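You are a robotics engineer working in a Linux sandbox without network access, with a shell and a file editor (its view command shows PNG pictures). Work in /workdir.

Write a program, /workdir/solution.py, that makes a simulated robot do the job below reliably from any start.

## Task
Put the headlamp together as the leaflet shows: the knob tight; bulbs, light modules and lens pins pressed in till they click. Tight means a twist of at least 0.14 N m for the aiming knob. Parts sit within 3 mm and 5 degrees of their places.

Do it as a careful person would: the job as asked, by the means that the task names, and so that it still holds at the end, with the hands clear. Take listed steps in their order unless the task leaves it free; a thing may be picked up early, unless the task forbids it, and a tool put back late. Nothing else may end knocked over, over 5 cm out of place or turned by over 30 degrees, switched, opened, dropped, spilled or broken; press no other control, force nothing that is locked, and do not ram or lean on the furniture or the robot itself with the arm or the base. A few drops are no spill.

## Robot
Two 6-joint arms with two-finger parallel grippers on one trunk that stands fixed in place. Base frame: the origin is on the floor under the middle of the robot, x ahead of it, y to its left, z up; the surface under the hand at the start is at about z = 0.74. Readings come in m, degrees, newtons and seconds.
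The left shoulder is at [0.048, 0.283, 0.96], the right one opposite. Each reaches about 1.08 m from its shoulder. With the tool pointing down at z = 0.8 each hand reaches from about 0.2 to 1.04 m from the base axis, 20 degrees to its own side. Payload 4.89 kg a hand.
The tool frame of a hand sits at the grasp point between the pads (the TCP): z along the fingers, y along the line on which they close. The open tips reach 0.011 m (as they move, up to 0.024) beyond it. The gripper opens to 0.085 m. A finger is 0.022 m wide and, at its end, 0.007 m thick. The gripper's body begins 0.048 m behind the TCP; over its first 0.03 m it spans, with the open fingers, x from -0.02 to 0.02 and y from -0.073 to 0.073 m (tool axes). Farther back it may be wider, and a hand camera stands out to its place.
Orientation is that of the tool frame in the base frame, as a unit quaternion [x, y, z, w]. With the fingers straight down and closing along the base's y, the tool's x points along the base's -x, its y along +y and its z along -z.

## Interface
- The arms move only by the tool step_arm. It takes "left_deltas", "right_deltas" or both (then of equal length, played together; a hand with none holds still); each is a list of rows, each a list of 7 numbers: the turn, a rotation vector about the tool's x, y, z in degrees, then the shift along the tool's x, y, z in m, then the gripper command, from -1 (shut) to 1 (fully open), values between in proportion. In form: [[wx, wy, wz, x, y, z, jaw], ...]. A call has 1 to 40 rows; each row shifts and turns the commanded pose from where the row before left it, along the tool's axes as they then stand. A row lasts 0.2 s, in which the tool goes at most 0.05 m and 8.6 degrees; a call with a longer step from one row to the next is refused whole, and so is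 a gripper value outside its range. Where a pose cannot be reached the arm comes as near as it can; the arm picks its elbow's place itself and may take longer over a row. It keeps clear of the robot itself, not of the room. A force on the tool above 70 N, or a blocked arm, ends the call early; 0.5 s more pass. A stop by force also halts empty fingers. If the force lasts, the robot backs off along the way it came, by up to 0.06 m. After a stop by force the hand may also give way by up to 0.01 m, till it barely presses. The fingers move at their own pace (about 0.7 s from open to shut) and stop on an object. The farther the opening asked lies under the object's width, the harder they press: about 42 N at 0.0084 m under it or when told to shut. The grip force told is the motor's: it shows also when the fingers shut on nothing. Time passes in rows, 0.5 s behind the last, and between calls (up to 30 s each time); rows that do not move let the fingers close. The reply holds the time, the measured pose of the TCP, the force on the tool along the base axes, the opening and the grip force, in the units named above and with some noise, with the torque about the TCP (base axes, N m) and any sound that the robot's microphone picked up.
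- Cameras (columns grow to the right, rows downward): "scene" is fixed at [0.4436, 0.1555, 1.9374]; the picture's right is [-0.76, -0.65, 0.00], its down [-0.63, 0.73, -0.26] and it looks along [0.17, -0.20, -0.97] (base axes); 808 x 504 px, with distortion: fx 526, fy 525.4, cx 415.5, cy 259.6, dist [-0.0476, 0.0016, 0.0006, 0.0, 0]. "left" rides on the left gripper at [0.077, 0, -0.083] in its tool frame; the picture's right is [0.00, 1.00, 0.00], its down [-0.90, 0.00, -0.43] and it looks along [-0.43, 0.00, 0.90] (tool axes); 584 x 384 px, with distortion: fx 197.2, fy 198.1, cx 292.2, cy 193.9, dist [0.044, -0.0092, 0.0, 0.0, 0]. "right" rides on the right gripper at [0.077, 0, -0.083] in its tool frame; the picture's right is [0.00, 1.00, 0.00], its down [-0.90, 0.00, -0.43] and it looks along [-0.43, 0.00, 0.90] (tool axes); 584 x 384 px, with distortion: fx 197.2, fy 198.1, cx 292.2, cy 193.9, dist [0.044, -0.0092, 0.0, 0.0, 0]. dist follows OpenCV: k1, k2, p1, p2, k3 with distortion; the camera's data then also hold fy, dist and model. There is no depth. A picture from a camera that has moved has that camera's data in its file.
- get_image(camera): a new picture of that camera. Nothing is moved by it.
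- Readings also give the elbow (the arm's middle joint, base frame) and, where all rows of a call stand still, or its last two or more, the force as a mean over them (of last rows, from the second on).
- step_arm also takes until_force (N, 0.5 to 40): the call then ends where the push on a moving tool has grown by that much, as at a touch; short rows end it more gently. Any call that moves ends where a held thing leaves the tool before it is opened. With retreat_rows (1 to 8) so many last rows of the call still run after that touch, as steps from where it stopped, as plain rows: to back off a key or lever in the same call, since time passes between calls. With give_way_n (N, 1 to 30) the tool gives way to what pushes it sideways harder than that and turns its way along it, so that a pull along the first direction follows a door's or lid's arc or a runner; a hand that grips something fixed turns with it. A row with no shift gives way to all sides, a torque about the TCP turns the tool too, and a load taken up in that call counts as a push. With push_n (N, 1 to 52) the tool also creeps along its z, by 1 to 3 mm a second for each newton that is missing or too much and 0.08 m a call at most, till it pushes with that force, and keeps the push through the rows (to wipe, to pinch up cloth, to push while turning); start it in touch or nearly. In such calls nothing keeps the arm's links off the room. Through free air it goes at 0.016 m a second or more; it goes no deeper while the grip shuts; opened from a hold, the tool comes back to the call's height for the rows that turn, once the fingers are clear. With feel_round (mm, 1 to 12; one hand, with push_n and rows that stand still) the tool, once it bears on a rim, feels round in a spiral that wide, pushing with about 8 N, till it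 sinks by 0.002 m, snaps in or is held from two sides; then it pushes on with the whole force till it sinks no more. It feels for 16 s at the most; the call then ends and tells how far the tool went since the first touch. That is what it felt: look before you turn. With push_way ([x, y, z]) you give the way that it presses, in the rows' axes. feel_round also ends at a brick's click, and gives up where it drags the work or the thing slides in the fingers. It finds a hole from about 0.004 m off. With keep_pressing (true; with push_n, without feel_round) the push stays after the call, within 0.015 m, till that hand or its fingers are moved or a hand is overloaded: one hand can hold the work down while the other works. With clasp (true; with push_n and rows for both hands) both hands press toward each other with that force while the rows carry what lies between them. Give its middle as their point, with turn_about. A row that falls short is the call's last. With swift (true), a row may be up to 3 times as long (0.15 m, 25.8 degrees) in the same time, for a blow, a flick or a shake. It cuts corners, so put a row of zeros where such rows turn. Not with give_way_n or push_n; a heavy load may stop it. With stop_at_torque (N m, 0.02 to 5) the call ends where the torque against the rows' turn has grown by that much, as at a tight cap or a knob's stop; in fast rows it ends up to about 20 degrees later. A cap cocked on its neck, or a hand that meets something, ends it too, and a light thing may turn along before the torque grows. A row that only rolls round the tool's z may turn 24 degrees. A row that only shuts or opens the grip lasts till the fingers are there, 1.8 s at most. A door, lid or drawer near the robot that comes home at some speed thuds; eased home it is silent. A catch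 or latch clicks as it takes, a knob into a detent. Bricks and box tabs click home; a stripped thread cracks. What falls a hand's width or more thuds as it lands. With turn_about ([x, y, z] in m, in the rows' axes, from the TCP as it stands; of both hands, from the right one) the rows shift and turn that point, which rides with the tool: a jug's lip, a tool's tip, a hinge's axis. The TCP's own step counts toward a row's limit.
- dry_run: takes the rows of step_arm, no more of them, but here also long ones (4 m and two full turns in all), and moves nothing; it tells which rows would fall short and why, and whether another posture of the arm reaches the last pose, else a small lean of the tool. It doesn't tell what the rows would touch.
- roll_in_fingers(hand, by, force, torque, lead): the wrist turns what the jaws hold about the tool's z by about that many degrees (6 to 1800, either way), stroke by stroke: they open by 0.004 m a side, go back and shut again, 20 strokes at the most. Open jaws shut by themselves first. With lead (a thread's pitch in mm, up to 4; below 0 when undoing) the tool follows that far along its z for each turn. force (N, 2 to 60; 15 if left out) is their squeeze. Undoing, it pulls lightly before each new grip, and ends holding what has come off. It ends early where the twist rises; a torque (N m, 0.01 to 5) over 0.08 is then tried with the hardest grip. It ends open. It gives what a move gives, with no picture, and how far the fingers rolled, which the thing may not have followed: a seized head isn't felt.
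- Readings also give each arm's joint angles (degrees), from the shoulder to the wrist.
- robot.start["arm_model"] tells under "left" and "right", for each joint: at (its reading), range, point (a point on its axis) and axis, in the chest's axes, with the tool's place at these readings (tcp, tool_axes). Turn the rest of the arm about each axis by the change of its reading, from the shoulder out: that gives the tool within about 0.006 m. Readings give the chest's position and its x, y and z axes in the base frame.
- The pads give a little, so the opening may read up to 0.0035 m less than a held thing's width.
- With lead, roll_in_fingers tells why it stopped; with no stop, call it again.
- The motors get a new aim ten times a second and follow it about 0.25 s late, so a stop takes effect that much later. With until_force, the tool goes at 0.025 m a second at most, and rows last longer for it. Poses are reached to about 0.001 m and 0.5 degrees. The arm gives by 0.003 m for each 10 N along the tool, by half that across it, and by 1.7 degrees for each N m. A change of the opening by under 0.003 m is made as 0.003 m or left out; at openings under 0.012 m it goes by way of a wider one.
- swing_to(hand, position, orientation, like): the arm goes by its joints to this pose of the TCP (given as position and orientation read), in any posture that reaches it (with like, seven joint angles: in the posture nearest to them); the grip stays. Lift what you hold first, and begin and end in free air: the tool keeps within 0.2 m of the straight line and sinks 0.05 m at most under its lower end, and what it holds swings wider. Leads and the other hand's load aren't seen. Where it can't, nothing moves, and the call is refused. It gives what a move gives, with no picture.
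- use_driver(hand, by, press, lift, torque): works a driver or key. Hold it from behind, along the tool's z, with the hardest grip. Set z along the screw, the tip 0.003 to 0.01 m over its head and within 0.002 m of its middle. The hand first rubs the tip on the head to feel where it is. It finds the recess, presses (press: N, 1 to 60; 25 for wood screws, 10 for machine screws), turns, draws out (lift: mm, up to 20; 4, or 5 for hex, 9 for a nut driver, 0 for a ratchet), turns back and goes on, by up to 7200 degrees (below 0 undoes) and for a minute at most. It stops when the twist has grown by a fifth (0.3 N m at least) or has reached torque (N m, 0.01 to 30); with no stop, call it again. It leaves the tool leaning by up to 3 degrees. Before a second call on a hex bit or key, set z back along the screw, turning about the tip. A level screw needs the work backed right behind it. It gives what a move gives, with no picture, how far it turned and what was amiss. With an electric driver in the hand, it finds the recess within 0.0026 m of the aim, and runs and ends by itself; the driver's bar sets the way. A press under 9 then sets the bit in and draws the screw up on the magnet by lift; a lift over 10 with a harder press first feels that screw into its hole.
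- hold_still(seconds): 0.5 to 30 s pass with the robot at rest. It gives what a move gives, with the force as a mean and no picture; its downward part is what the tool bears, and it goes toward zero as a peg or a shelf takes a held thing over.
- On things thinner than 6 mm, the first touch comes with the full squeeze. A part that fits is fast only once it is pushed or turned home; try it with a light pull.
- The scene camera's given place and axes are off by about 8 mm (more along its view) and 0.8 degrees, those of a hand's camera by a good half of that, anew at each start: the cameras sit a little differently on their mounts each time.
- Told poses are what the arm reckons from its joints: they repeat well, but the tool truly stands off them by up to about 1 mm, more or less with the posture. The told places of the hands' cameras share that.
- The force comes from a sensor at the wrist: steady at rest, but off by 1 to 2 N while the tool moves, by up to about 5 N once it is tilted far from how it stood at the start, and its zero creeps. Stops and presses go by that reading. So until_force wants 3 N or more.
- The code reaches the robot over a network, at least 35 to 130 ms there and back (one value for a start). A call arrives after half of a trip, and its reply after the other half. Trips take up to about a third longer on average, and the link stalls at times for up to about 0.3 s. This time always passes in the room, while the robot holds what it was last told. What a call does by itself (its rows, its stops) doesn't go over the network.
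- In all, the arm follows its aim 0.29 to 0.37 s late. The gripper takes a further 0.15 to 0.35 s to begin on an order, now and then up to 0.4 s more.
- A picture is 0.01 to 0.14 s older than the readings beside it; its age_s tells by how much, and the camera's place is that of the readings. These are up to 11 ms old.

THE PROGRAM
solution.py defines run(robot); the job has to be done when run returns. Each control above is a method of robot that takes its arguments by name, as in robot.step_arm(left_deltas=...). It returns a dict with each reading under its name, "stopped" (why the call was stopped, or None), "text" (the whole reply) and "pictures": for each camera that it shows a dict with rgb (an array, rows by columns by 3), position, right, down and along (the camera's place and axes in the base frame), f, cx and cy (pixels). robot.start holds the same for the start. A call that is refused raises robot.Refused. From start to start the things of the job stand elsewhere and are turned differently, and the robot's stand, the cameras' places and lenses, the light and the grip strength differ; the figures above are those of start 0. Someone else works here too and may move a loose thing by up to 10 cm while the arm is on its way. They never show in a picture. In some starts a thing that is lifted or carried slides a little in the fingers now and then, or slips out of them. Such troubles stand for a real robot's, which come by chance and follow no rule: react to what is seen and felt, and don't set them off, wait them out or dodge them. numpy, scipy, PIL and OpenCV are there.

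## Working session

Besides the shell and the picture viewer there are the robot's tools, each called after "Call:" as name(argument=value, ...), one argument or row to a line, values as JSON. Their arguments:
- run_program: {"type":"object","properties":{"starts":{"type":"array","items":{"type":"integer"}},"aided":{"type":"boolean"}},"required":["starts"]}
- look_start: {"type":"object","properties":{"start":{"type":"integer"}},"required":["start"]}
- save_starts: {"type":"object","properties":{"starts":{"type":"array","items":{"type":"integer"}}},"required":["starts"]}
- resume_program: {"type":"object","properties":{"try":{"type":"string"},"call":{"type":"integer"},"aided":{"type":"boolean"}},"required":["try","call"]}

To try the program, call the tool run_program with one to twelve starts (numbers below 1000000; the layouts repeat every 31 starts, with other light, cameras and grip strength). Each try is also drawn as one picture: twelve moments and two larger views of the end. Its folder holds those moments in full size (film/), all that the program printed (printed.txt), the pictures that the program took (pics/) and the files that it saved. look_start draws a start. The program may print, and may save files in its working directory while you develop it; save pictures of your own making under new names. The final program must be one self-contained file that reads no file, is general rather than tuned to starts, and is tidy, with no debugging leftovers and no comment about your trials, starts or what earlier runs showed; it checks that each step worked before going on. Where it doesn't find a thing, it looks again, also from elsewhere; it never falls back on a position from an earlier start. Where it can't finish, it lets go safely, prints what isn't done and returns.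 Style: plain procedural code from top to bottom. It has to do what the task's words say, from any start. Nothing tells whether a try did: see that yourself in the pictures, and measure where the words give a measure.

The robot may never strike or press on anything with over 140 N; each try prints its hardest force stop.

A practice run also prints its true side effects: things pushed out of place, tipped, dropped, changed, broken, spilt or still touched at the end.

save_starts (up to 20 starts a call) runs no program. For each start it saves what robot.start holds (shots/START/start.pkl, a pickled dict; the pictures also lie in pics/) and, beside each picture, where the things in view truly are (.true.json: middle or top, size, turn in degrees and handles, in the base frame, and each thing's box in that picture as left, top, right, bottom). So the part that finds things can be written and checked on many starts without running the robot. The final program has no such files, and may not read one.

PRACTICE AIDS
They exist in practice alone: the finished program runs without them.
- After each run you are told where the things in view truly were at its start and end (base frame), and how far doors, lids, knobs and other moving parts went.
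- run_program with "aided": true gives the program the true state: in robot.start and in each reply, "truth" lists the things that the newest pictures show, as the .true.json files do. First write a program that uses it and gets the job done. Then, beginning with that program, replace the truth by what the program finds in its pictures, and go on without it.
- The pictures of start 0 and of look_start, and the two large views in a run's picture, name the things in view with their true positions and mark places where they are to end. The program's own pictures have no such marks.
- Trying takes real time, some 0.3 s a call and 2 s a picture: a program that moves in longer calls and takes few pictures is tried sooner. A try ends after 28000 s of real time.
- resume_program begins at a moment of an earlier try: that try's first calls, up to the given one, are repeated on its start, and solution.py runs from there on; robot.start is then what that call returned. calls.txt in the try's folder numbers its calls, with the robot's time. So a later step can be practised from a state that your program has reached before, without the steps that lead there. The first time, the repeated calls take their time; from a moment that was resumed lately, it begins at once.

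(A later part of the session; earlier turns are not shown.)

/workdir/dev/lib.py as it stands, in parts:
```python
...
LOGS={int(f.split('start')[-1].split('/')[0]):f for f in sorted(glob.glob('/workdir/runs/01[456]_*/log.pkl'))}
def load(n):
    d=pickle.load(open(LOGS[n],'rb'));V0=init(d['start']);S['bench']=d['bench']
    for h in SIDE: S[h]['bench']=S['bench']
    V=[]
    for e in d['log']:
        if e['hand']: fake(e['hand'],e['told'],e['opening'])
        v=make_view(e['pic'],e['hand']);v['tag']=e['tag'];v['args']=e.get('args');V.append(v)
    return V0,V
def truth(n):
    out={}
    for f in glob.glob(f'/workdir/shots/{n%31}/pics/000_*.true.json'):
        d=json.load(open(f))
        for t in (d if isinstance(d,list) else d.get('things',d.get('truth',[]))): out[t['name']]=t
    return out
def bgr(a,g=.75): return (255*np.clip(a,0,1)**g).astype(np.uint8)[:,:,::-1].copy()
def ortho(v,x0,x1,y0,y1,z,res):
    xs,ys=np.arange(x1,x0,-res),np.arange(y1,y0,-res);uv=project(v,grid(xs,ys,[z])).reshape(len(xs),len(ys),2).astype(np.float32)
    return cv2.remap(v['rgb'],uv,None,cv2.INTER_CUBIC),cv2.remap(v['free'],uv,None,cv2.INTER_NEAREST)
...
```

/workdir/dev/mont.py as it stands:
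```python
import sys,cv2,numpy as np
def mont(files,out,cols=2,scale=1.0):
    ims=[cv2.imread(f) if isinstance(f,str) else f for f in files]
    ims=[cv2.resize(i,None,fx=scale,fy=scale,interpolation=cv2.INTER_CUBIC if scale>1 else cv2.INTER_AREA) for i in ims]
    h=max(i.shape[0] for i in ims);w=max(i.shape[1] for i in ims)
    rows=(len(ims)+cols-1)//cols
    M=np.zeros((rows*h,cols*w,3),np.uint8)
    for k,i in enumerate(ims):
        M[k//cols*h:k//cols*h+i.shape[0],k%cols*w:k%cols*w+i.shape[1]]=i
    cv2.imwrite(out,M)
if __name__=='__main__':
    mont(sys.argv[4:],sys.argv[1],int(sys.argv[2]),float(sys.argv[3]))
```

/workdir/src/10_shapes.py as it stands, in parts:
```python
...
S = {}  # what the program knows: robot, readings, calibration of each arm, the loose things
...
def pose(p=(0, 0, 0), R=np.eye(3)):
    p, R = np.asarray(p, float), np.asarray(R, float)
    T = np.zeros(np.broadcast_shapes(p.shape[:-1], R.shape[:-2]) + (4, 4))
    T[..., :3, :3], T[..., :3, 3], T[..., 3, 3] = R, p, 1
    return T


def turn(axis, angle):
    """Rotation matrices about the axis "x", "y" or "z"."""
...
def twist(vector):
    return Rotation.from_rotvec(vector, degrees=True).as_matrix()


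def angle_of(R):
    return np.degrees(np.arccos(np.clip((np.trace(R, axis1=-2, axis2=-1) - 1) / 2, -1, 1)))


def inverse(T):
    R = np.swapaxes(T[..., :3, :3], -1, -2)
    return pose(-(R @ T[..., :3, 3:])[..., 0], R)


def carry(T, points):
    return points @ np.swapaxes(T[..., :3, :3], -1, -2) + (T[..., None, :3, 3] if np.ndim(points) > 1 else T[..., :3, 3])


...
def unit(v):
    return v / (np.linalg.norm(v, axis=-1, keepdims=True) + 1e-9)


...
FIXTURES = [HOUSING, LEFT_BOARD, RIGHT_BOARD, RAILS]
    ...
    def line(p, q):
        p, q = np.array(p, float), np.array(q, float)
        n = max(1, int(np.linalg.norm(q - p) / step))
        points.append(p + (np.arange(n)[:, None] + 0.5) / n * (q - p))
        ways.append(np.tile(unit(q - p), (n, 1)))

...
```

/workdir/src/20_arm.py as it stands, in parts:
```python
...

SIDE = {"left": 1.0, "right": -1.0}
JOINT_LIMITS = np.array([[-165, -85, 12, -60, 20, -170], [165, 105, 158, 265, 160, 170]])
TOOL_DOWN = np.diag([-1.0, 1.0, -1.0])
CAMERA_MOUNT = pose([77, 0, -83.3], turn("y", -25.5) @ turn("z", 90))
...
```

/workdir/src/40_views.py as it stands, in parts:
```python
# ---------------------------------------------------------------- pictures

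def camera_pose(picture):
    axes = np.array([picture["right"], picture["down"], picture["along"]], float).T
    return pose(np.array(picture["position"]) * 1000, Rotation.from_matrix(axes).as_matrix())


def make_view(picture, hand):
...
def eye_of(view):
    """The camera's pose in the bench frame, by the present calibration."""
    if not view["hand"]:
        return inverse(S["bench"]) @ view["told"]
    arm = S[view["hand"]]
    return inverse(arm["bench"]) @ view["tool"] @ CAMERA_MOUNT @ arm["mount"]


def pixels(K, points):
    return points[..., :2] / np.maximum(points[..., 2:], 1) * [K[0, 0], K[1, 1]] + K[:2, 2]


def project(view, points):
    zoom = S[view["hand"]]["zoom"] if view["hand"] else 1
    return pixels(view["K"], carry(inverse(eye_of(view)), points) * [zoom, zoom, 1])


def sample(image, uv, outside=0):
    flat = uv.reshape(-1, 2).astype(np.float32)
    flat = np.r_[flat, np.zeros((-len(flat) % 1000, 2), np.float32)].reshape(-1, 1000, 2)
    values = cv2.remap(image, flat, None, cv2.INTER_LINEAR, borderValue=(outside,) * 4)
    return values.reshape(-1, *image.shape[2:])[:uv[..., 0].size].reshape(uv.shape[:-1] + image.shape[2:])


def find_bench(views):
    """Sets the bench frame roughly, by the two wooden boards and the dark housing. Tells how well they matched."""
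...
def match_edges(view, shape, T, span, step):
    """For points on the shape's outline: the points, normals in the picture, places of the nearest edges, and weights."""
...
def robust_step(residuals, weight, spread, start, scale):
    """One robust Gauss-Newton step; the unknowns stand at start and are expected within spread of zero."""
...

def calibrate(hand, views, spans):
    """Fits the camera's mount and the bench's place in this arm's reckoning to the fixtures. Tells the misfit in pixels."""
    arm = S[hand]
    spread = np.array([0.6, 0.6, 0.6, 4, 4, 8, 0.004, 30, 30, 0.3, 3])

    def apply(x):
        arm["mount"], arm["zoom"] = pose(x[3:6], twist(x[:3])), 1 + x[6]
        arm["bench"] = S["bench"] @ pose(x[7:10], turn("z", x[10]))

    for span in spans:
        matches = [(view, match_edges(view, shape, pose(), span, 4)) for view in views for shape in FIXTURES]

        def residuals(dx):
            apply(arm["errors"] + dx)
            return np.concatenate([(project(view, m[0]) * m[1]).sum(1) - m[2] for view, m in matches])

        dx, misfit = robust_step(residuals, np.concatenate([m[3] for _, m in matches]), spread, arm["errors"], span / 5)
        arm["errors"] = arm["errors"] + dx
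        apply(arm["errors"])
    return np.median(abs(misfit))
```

View /workdir/view/a.png

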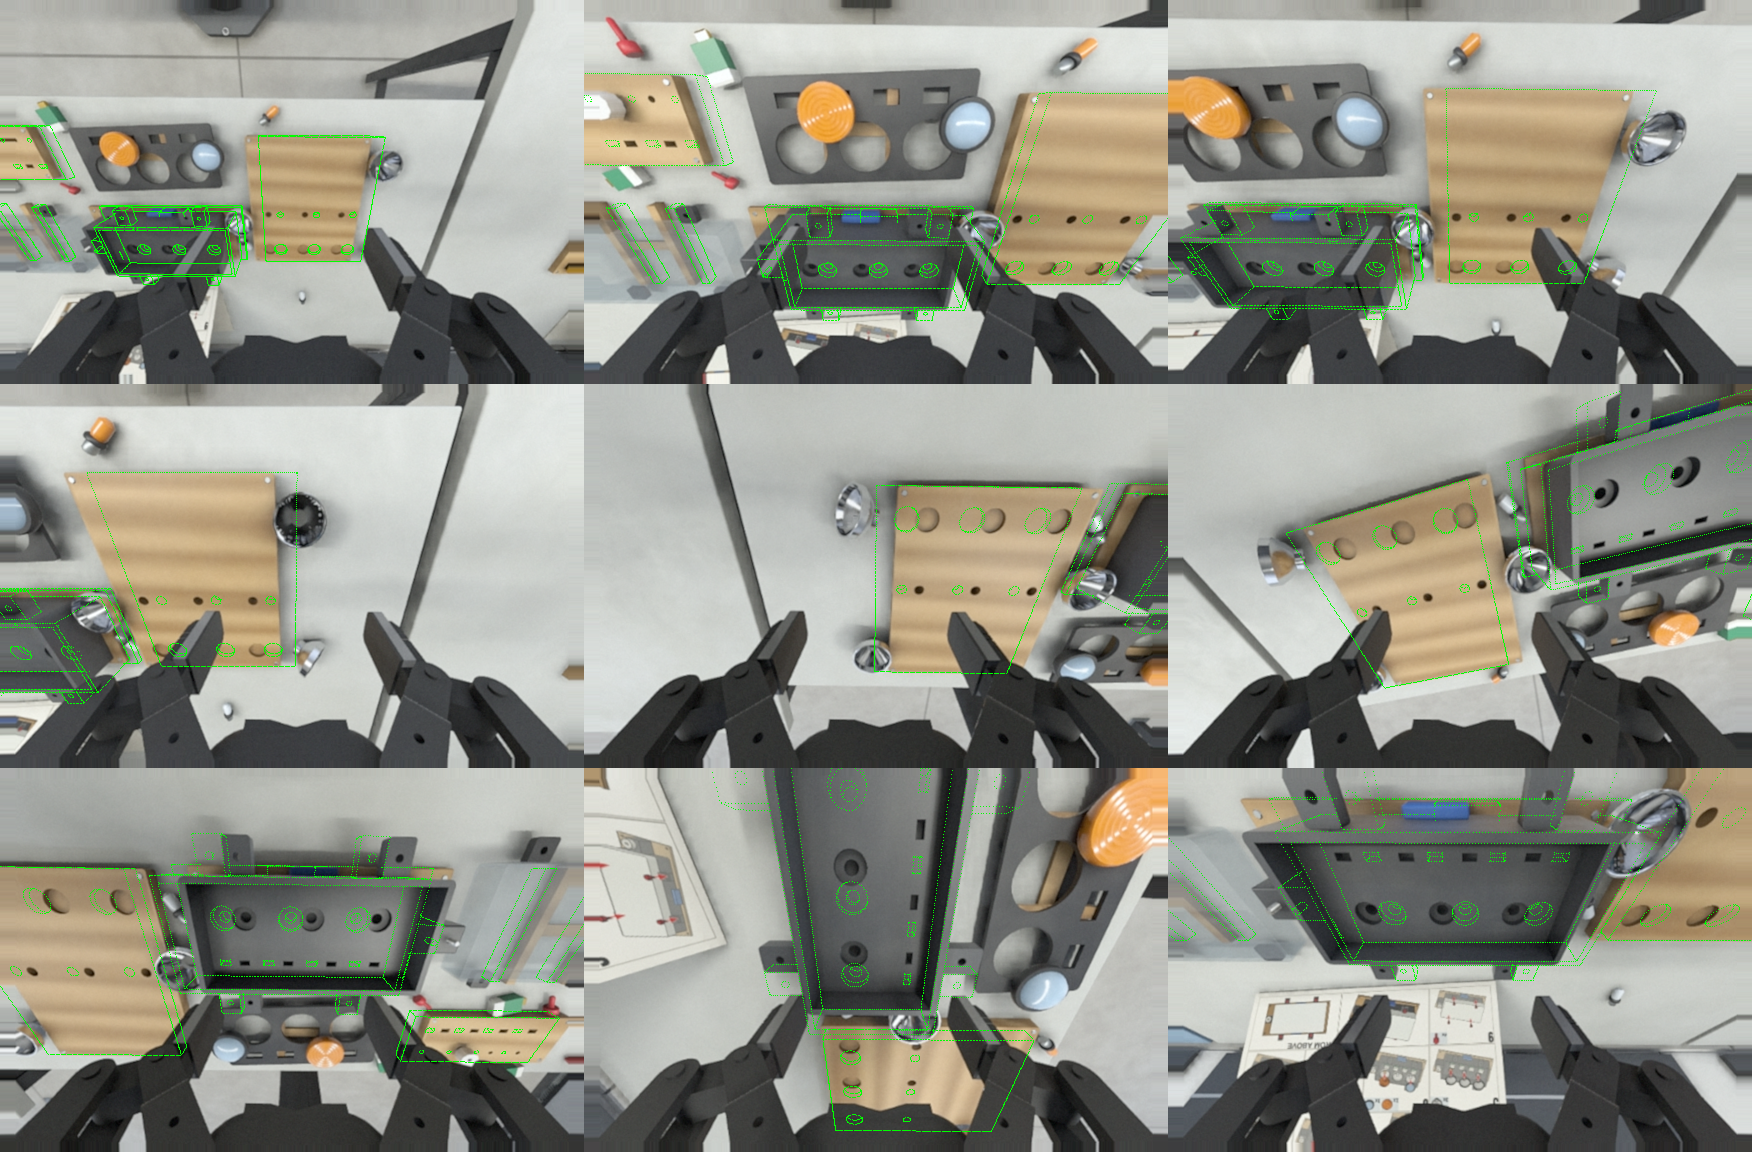

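```bash
cd /workdir && cat > dev/c1.py <<'P'
exec(open('/workdir/dev/lib.py').read())
CAL={}
for n in sorted(LOGS):
    V0,V=load(n);B=S['bench'];t=time.time()
    sc=find_bench([v for v in V if v['tag']=='survey']);d=inverse(B)@S['bench']
    print(n,'score %.2f'%sc,d[:3,3],'%.1f'%angle_of(d[:3,:3]),'%.1fs'%(time.time()-t))
    for h in SIDE:
        vs=[v for v in V0+V if v['hand']==h]; t=time.time()
        m=calibrate(h,vs,(8,6,4,3,2,1.5))
        print('   ',h[0],len(vs),'%.2f'%(m),S[h]['errors']*[1,1,1,1,1,1,1000,1,1,1,1],'%.1fs'%(time.time()-t))
    print('    l-r',(inverse(S['left']['bench'])@S['right']['bench'])[:3,3])
    CAL[n]=dict(bench=S['bench'],**{h:dict(S[h]) for h in SIDE})
pickle.dump(CAL,open('/workdir/dev/cal.pkl','wb'))
P
python3 dev/c1.py
```

```text
0 score 0.47 [0. 5. 0.] 0.0 2.5s
    l 8 0.28 [ 0.08 -0.13 -0.15  3.56  2.05  4.53  2.34  0.23 -0.4   0.04 -0.06] 1.2s
    r 10 0.33 [ 0.45 -0.02 -0.51  2.45  0.46  1.97  2.63 -0.   -0.33 -0.42  0.03] 1.5s
    l-r [-0.23  0.07 -0.47]
2 score 0.43 [  0. -10.   0.] 0.0 2.4s
    l 8 0.32 [ 0.21 -0.1   0.03  2.18  1.04  3.48  4.06 -5.55 -0.17 -0.75  0.01] 1.1s
    r 10 0.48 [-0.23 -0.36 -0.36 -1.8  -2.49 -3.56 -0.2  -3.18  1.99  0.38  0.01] 1.4s
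    l-r [2.38 2.15 1.14]
3 score 0.46 [10. -5.  0.] 0.0 2.4s
    l 10 0.32 [-0.07 -0.22  0.15 -1.93 -1.06  3.73  4.17 -5.05 -0.06 -0.88 -0.02] 1.5s
    r 8 0.33 [ 0.05  0.08  0.07 -0.51 -0.45 -7.42  1.58 -4.97 -0.07 -0.31 -0.04] 1.2s
    l-r [ 0.08 -0.01  0.57]
4 score 0.44 [5. 0. 0.] 0.0 2.4s
    l 10 0.32 [-0.32  0.01 -0.31 -2.86 -1.29 -1.64  1.96  0.08  0.21  0.07 -0.01] 1.5s
    r 8 0.34 [ 0.2   0.04 -0.36 -0.03  5.23  7.16  3.09 -0.39  0.48 -0.63  0.02] 1.1s
    l-r [-0.47  0.27 -0.7 ]
9 score 0.46 [ 7.07 -7.07  0.  ] 0.0 2.4s
    l 1 0.30 [-0.18  0.04 -0.    0.07  0.14 -0.93  1.23  2.01 -3.9  -0.   -0.23] 0.1s
    r 14 0.35 [-0.47  0.21  0.23  1.45 -3.34  8.16  4.47  2.5   1.94 -0.31 -0.02] 2.0s
    l-r [ 0.46  5.85 -0.31]
10 score 0.40 [5. 5. 0.] 0.0 2.4s
    l 10 0.29 [ 0.27  0.17 -0.24  1.15  2.35  0.77  4.39 -5.02  0.04 -0.54  0.04] 1.4s
    r 8 0.79 [-1.07 -0.28  0.02  1.67  0.34 -5.49 -5.93 -2.49 -0.71  0.22 -0.11] 1.1s
    l-r [ 2.53 -0.76  0.76]
12 score 0.44 [10. 10.  0.] 1.5 2.5s
    l 10 0.76 [-0.1  -0.15 -0.4   0.19  1.17  1.62 17.36 -1.5  -3.59  0.06 -1.03] 1.5s
    r 8 0.61 [ 0.37 -0.02 -0.21 -0.45  2.31 -7.7  -1.49  0.07 -4.62 -0.32 -1.24] 1.2s
    l-r [ 1.6  -1.   -0.38]
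16 score 0.48 [15.  5.  0.] 0.0 2.4s
    l 10 0.30 [-0.23 -0.58 -0.08 -1.93  1.26  2.25  4.33 -5.   -0.08 -0.41  0.  ] 1.4s
    r 8 0.34 [-0.14 -0.42 -0.16 -0.01 -3.17 -4.93  4.57 -5.58 -0.62 -0.58 -0.01] 1.1s
    l-r [-0.58 -0.55 -0.17]
19 score 0.44 [-0.19 -7.07  0.  ] 0.0 2.5s
    l 1 0.28 [-0.38 -0.07 -0.12 -0.01  0.88 -6.52  2.94 -3.72 -2.92 -0.01 -1.67] 0.2s
    r 14 0.37 [ -0.51  -0.08   0.13   0.63  -2.15 -11.34   2.84  -4.78  -3.51  -0.84  -1.47] 2.1s
    l-r [-1.04 -0.62 -0.83]
22 score 0.49 [0. 5. 0.] 0.0 2.5s
    l 10 0.33 [ 0.08  0.37 -0.25 -0.68 -4.22  1.98  4.17  5.29  0.22 -0.62  0.02] 1.4s
    r 8 0.32 [ 0.16 -0.18 -0.17 -1.84  1.87 10.34  3.66  4.82 -0.18 -0.55  0.01] 1.2s
    l-r [-0.46 -0.4   0.07]
28 score 0.44 [  0. -25.   0.] 0.0 2.4s
    l 10 0.36 [ 0.54  0.27 -0.34 -1.24  3.54 -1.59  4.32 -0.33 -0.46 -0.23 -0.06] 1.4s
    r 8 0.38 [-0.43 -0.14  0.25 -2.36  5.73 -8.23  6.32  0.34  0.41 -0.43  0.03] 1.2s
    l-r [ 0.66  0.87 -0.21]
30 score 0.48 [0. 5. 0.] 0.0 2.5s
    l 12 0.32 [ 0.29  0.18 -0.53 -0.96  1.55 -7.53  4.6  -0.33 -0.14 -0.07 -0.  ] 1.7s
    r 6 0.41 [ 0.64  0.47 -0.15 -1.22  5.45 -4.37  4.7   0.05  0.02 -0.5  -0.02] 0.9s
    l-r [ 0.37  0.16 -0.43]
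```

```bash
cd /workdir && python3 - <<'P'
s=open('src/40_views.py').read()
i=s.index('def calibrate(')
s=s[:i]+'''def fit_arm(hand, views, errors, spans, step):
    """Fits the camera's mount and the bench's place in this arm's reckoning to the fixtures; with the misfit in pixels."""
    arm = S[hand]

    def apply(x):
        arm["errors"], arm["mount"], arm["zoom"] = x, pose(x[3:6], twist(x[:3])), 1 + x[6]
        arm["bench"] = S["bench"] @ pose(x[7:10], turn("z", x[10]))

    def residuals(dx):
        apply(errors + dx)
        return np.concatenate([(project(view, m[0]) * m[1]).sum(1) - m[2] for view, m in matches])

    for span in spans:
        apply(errors)
        matches = [(view, match_edges(view, shape, pose(), span, step)) for view in views for shape in FIXTURES]
        dx, misfit = robust_step(residuals, np.concatenate([m[3] for _, m in matches]), ARM_SPREAD, errors, span / 5)
        errors = errors + dx
    apply(errors)
    return np.minimum(abs(misfit), 1).mean(), errors


def calibrate(hand, tries):
    """Fits an arm to all its views, from several first guesses."""
    views = [view for view in S["views"] if view["hand"] == hand]
    random = np.random.default_rng(0)
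    best = (np.inf, S[hand]["errors"])
    guesses = [best[1], np.r_[np.zeros(7), S[OTHER[hand]]["errors"][7:]]]
    for attempt in range(tries):
        scatter = random.normal(size=11) * [0.2, 0.2, 0.2, 2, 2, 5, 0, 3, 3, 0, 0.7]
        guess = guesses[attempt] if attempt < 2 else scatter + best[1] * (attempt % 2)
        best = min(best, fit_arm(hand, views, guess, (8, 6, 4, 3, 2), 10), key=lambda fit: fit[0])
    return fit_arm(hand, views, best[1], (3, 2, 1.5), 4)[0]


'''
s=s.replace('''# ---------------------------------------------------------------- pictures

''','''# ---------------------------------------------------------------- pictures

# How far off may be: the camera's turn and shift on its mount, its zoom, the bench's shift and turn.
ARM_SPREAD = np.array([0.6, 0.6, 0.6, 4, 4, 8, 0.004, 30, 30, 0.3, 3])


''')
open('src/40_views.py','w').write(s)
s=open('src/20_arm.py').read()
s=s.replace('''SIDE = {"left": 1.0, "right": -1.0}
''','''SIDE = {"left": 1.0, "right": -1.0}
OTHER = {"left": "right", "right": "left"}
''')
open('src/20_arm.py','w').write(s)
P
cat > dev/c1.py <<'P'
exec(open('/workdir/dev/lib.py').read())
CAL={}
for n in sorted(LOGS):
    V0,V=load(n);t=time.time();S['views']=V0+V
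    sc=find_bench([v for v in V if v['tag']=='survey'])
    m={}
    for h,k in(('right',8),('left',8),('right',2)): m[h]=calibrate(h,k)
    for h in SIDE: print(n,h[0],'%.2f'%m[h],S[h]['errors']*[1,1,1,1,1,1,1000,1,1,1,1])
    print('    l-r',(inverse(S['left']['bench'])@S['right']['bench'])[:3,3],'%.1fs'%(time.time()-t))
    CAL[n]=dict(bench=S['bench'],**{h:dict(S[h]) for h in SIDE})
pickle.dump(CAL,open('/workdir/dev/cal.pkl','wb'))
P
python3 dev/c1.py
```

```text
0 l 0.37 [ 0.08 -0.13 -0.15  3.56  2.06  4.53  2.33  0.23 -0.4   0.04 -0.06]
0 r 0.40 [ 0.45 -0.02 -0.51  2.45  0.46  1.96  2.64 -0.   -0.33 -0.42  0.03]
    l-r [-0.23  0.07 -0.46] 18.2s
2 l 0.40 [ 0.21 -0.1   0.02  2.17  1.05  3.49  4.01 -5.55 -0.17 -0.75  0.01]
2 r 0.43 [-0.13 -0.38 -0.34 -3.82 -4.   -4.95  3.35 -5.15 -0.14 -0.1  -0.01]
    l-r [0.41 0.02 0.65] 18.8s
3 l 0.40 [-0.07 -0.22  0.15 -1.93 -1.06  3.73  4.15 -5.05 -0.06 -0.88 -0.02]
3 r 0.42 [ 0.06  0.08  0.07 -0.51 -0.44 -7.42  1.55 -4.97 -0.07 -0.3  -0.04]
    l-r [ 0.08 -0.01  0.58] 18.9s
4 l 0.40 [-0.32  0.01 -0.31 -2.86 -1.29 -1.64  1.96  0.08  0.21  0.07 -0.01]
4 r 0.42 [ 0.2   0.04 -0.36 -0.03  5.23  7.14  3.11 -0.4   0.48 -0.62  0.02]
    l-r [-0.47  0.26 -0.68] 18.8s
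9 l 0.41 [-0.17  0.03 -0.    0.07  0.13 -0.88  1.17  1.98 -3.9  -0.   -0.23]
9 r 0.43 [-0.47  0.21  0.22  1.45 -3.34  8.15  4.49  2.5   1.94 -0.3  -0.02]
    l-r [ 0.5   5.85 -0.3 ] 16.3s
10 l 0.38 [ 0.27  0.17 -0.24  1.15  2.35  0.77  4.4  -5.02  0.04 -0.54  0.04]
10 r 0.44 [ -0.27  -0.24  -0.09   1.78   4.41 -11.37   3.63  -5.19   0.    -0.83   0.05]
    l-r [-0.17 -0.04 -0.29] 15.1s
12 l 0.38 [-0.1  -0.38 -0.04  0.45  3.64  9.48  5.25 -0.1  -5.   -0.81 -1.5 ]
12 r 0.47 [  0.33  -0.31  -0.05   1.23   1.31 -12.02   3.6   -0.08  -5.18  -0.12  -1.5 ]
    l-r [ 0.03 -0.18  0.69] 16.6s
16 l 0.38 [-0.23 -0.58 -0.08 -1.93  1.26  2.26  4.32 -5.   -0.08 -0.41  0.  ]
16 r 0.41 [-0.14 -0.42 -0.16 -0.   -3.22 -4.87  4.46 -5.58 -0.62 -0.63 -0.02]
    l-r [-0.58 -0.55 -0.22] 18.1s
19 l 0.36 [-0.39 -0.07 -0.12 -0.01  0.88 -6.51  2.91 -3.72 -2.9  -0.01 -1.67]
19 r 0.44 [ -0.5   -0.08   0.13   0.62  -2.18 -11.39   2.95  -4.81  -3.5   -0.86  -1.47]
    l-r [-1.08 -0.64 -0.85] 16.9s
22 l 0.41 [ 0.08  0.37 -0.25 -0.68 -4.22  1.98  4.16  5.29  0.22 -0.62  0.02]
22 r 0.41 [ 0.16 -0.18 -0.17 -1.84  1.87 10.34  3.66  4.82 -0.18 -0.55  0.01]
    l-r [-0.47 -0.4   0.07] 17.9s
28 l 0.44 [ 0.54  0.27 -0.34 -1.25  3.54 -1.59  4.31 -0.33 -0.46 -0.23 -0.06]
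28 r 0.45 [-0.43 -0.14  0.25 -2.36  5.73 -8.24  6.33  0.34  0.41 -0.43  0.03]
    l-r [ 0.66  0.87 -0.21] 17.7s
30 l 0.41 [ 0.29  0.18 -0.53 -0.96  1.55 -7.53  4.59 -0.32 -0.14 -0.07 -0.  ]
30 r 0.48 [ 0.64  0.47 -0.15 -1.22  5.45 -4.37  4.67  0.05  0.02 -0.5  -0.02]
    l-r [ 0.37  0.16 -0.43] 17.0s
```

```bash
cd /workdir
cat >> dev/lib.py <<'P'
def loadc(n):
    V0,V=load(n);c=pickle.load(open('/workdir/dev/cal.pkl','rb'))[n];S.update(c);S['views']=[v for v in V0+V if v['hand']];return V0,V
def truth_bench(n):
    B=inverse(S['right']['bench']);y0=np.degrees(np.arctan2(B[1,0],B[0,0]));out=[]
    for t in truth(n).values(): out.append((t['name'],carry(B,np.array(t['centre'])*1000.),t['yaw']+y0,t['tilt']))
    return out
P
python3 - <<'P'
s=open('/workdir/dev/lib.py').read()
s=s.replace("out[t['name']]=t","out[t['name']+str(t['centre'])]=t")
open('/workdir/dev/lib.py','w').write(s)
P
cat > dev/c3.py <<'P'
exec(open('/workdir/dev/lib.py').read())
ims=[]
for n in (4,9,12,22,3,0):
    V0,V=loadc(n)
    vs=[v for v in V if v['tag']=='survey']
    v=min(vs,key=lambda v:np.linalg.norm(eye_of(v)[:2,3]-[-175,0]))
    im,_=ortho(v,-280,-70,-180,180,14,0.4);im=bgr(im)
    for x in range(-275,-70,25): cv2.putText(im,str(x),(0,int((-70-x)/.4)),0,.35,(255,0,0))
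    for y in range(-175,180,25): cv2.putText(im,str(y),(int((180-y)/.4),12),0,.35,(255,0,0))
    ims.append(im);print(n,eye_of(v)[:3,3],[(t[1],round(t[2]),t[3]) for t in truth_bench(n) if 'mask' in t[0]])
mont(ims,'/workdir/view/a.png',2,1)
P
python3 dev/c3.py
```

```text
4 [-202.17   -0.85  248.94] [(array([-170.59,   39.57,   17.62]), -89, 7)]
9 [-199.27    1.31  239.47] [(array([-184.94,    6.47,   23.3 ]), -92, 9)]
12 [-201.07    0.59  242.21] [(array([-168.05,   29.19,   18.12]), -91, 7)]
22 [-201.88   -2.01  245.58] [(array([-172.81,   38.22,   17.55]), -89, 7)]
3 [-200.64    0.73  245.1 ] [(array([-175.03,   -0.05,   16.3 ]), -90, 0)]
0 [-199.62   -1.44  247.55] [(array([-168.  ,    4.42,   16.42]), -88, 0)]
```

View /workdir/view/a.png

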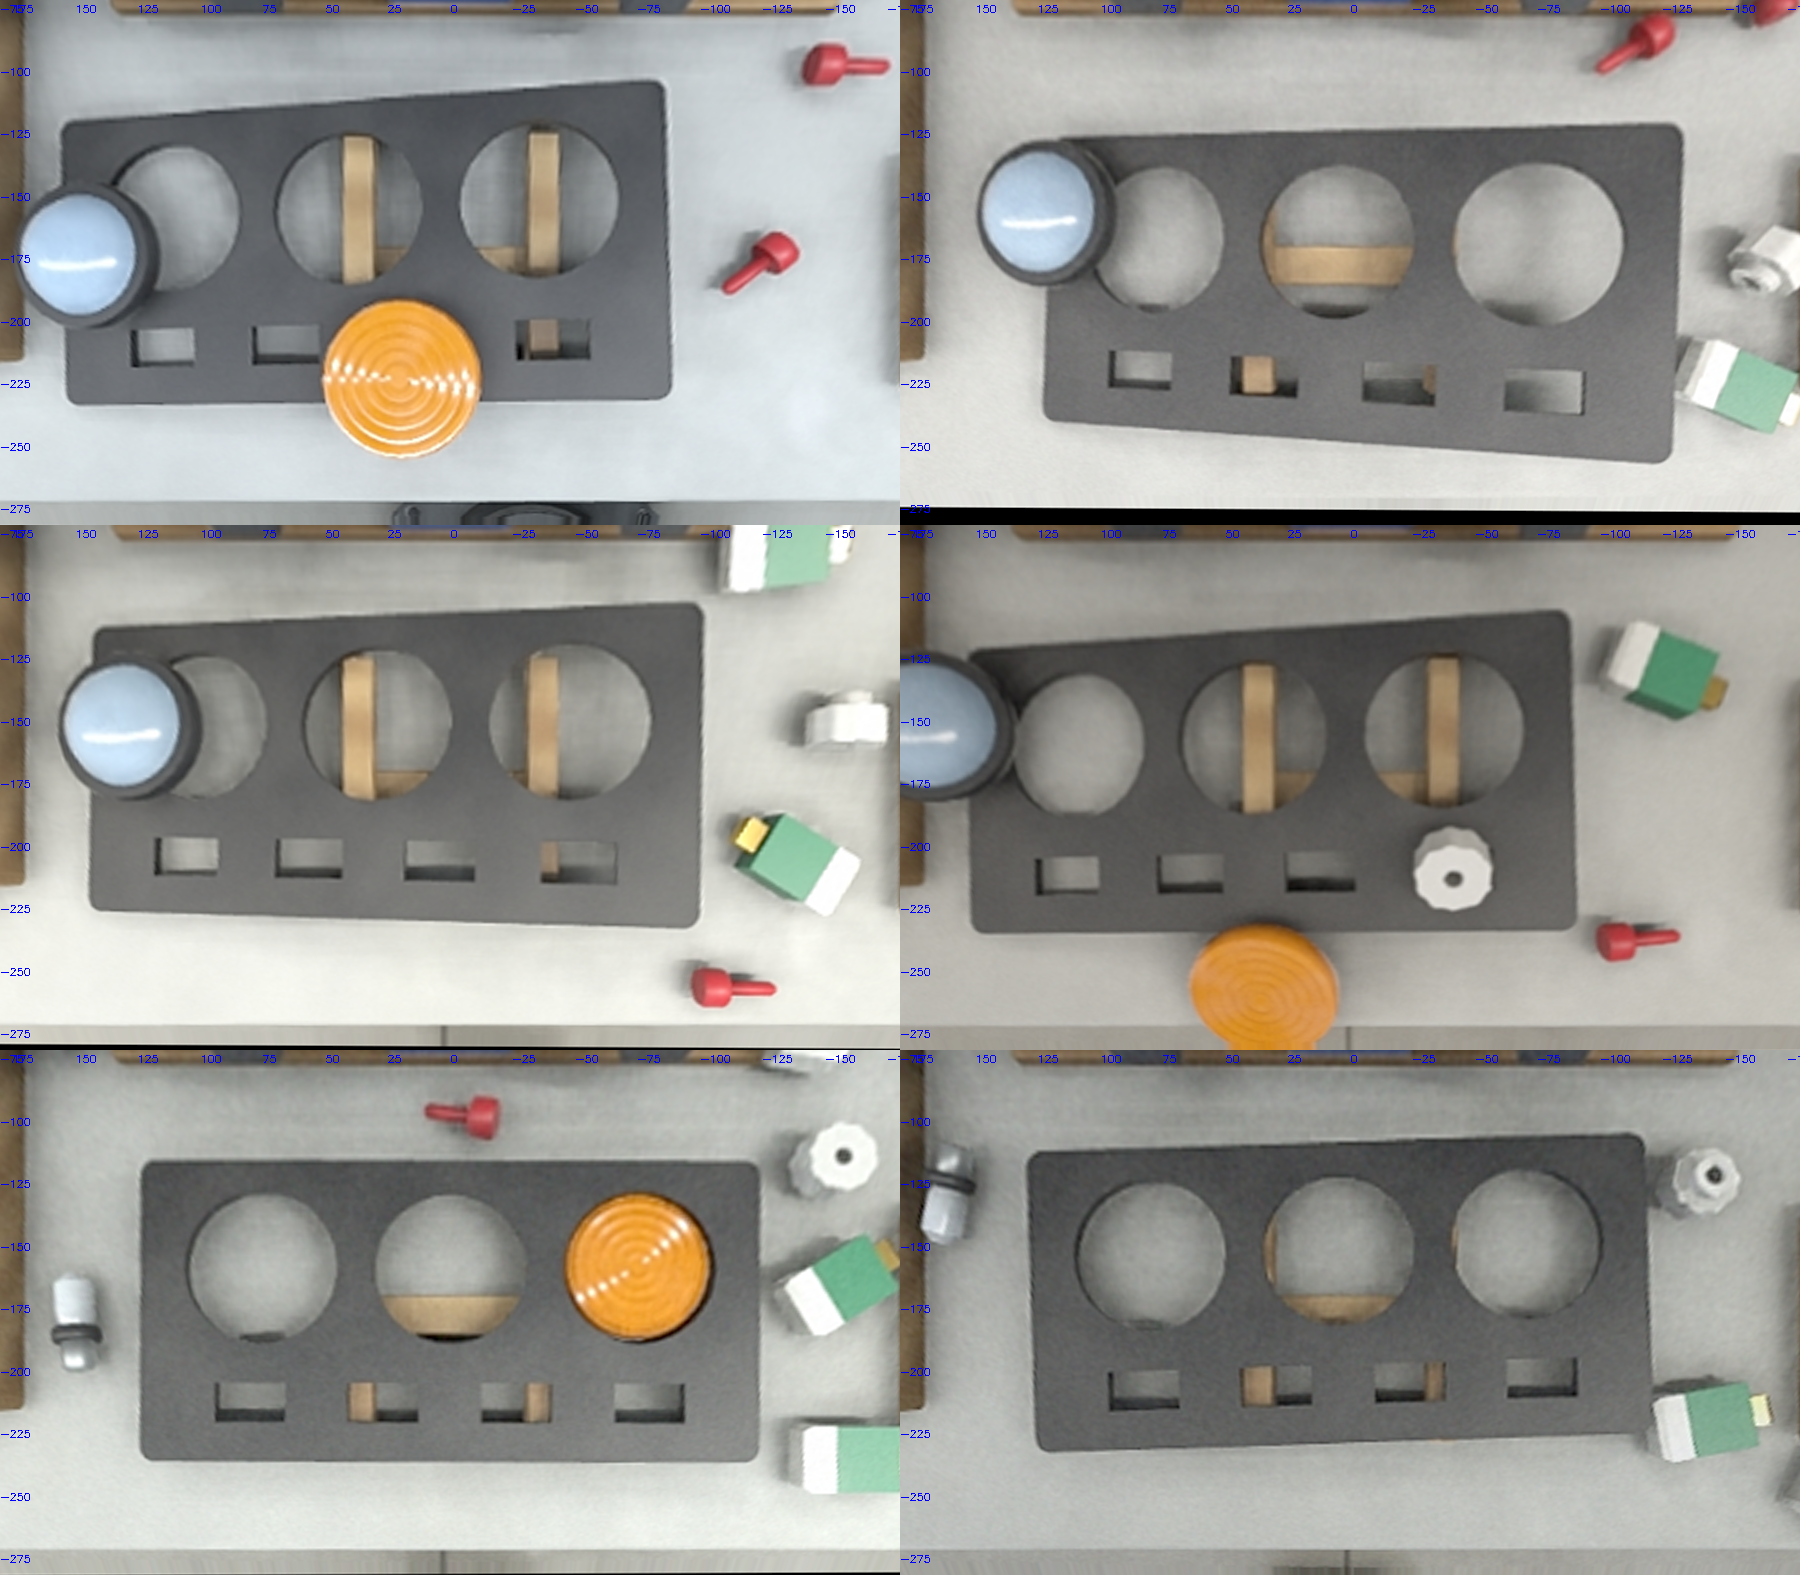

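```bash
cd /workdir
cat > dev/c4.py <<'P'
exec(open('/workdir/dev/lib.py').read())
def crop(v,p,half=30,size=300):
    uv=project(v,np.array(p,float));d=np.linalg.norm(eye_of(v)[:3,3]-p)
    # virtual camera aimed at p
    E=eye_of(v);z=unit(p-E[:3,3]);x=unit(np.cross(E[:3,1],z));y=np.cross(z,x)
    g=np.linspace(-half,half,size);P=p+g[None,:,None]*x+g[:,None,None]*y
    return cv2.remap(v['rgb'],project(v,P).astype(np.float32),None,cv2.INTER_LANCZOS4),d,np.degrees(np.arccos(-z[2]))
ims=[]
for n,p in ((9,(-176,-168,10)),(12,(-150,-155,13)),(22,(-208,-42,32)),(3,(-116,-150,10)),(0,(-126,-137,10))):
    V0,V=loadc(n);p=np.array(p,float)
    vs=[v for v in S['views'] if sample(v['free'],project(v,p[None]))[0]>0]
    vs.sort(key=lambda v:np.linalg.norm(eye_of(v)[:3,3]-p))
    for v in vs[:6]:
        im,d,a=crop(v,p,25);im=bgr(im,1.3);cv2.putText(im,'%d d%d a%d'%(n,d,a),(2,12),0,.45,(255,0,0))
        for k in range(0,300,30): cv2.line(im,(k,295),(k,299),(0,0,255));cv2.line(im,(295,k),(299,k),(0,0,255))
        ims.append(im)
    ims+=[np.zeros((300,300,3),np.uint8)]*(-len(ims)%6)
mont(ims,'/workdir/view/a.png',6,1)
P
python3 dev/c4.py
```

```text
(no output)
```

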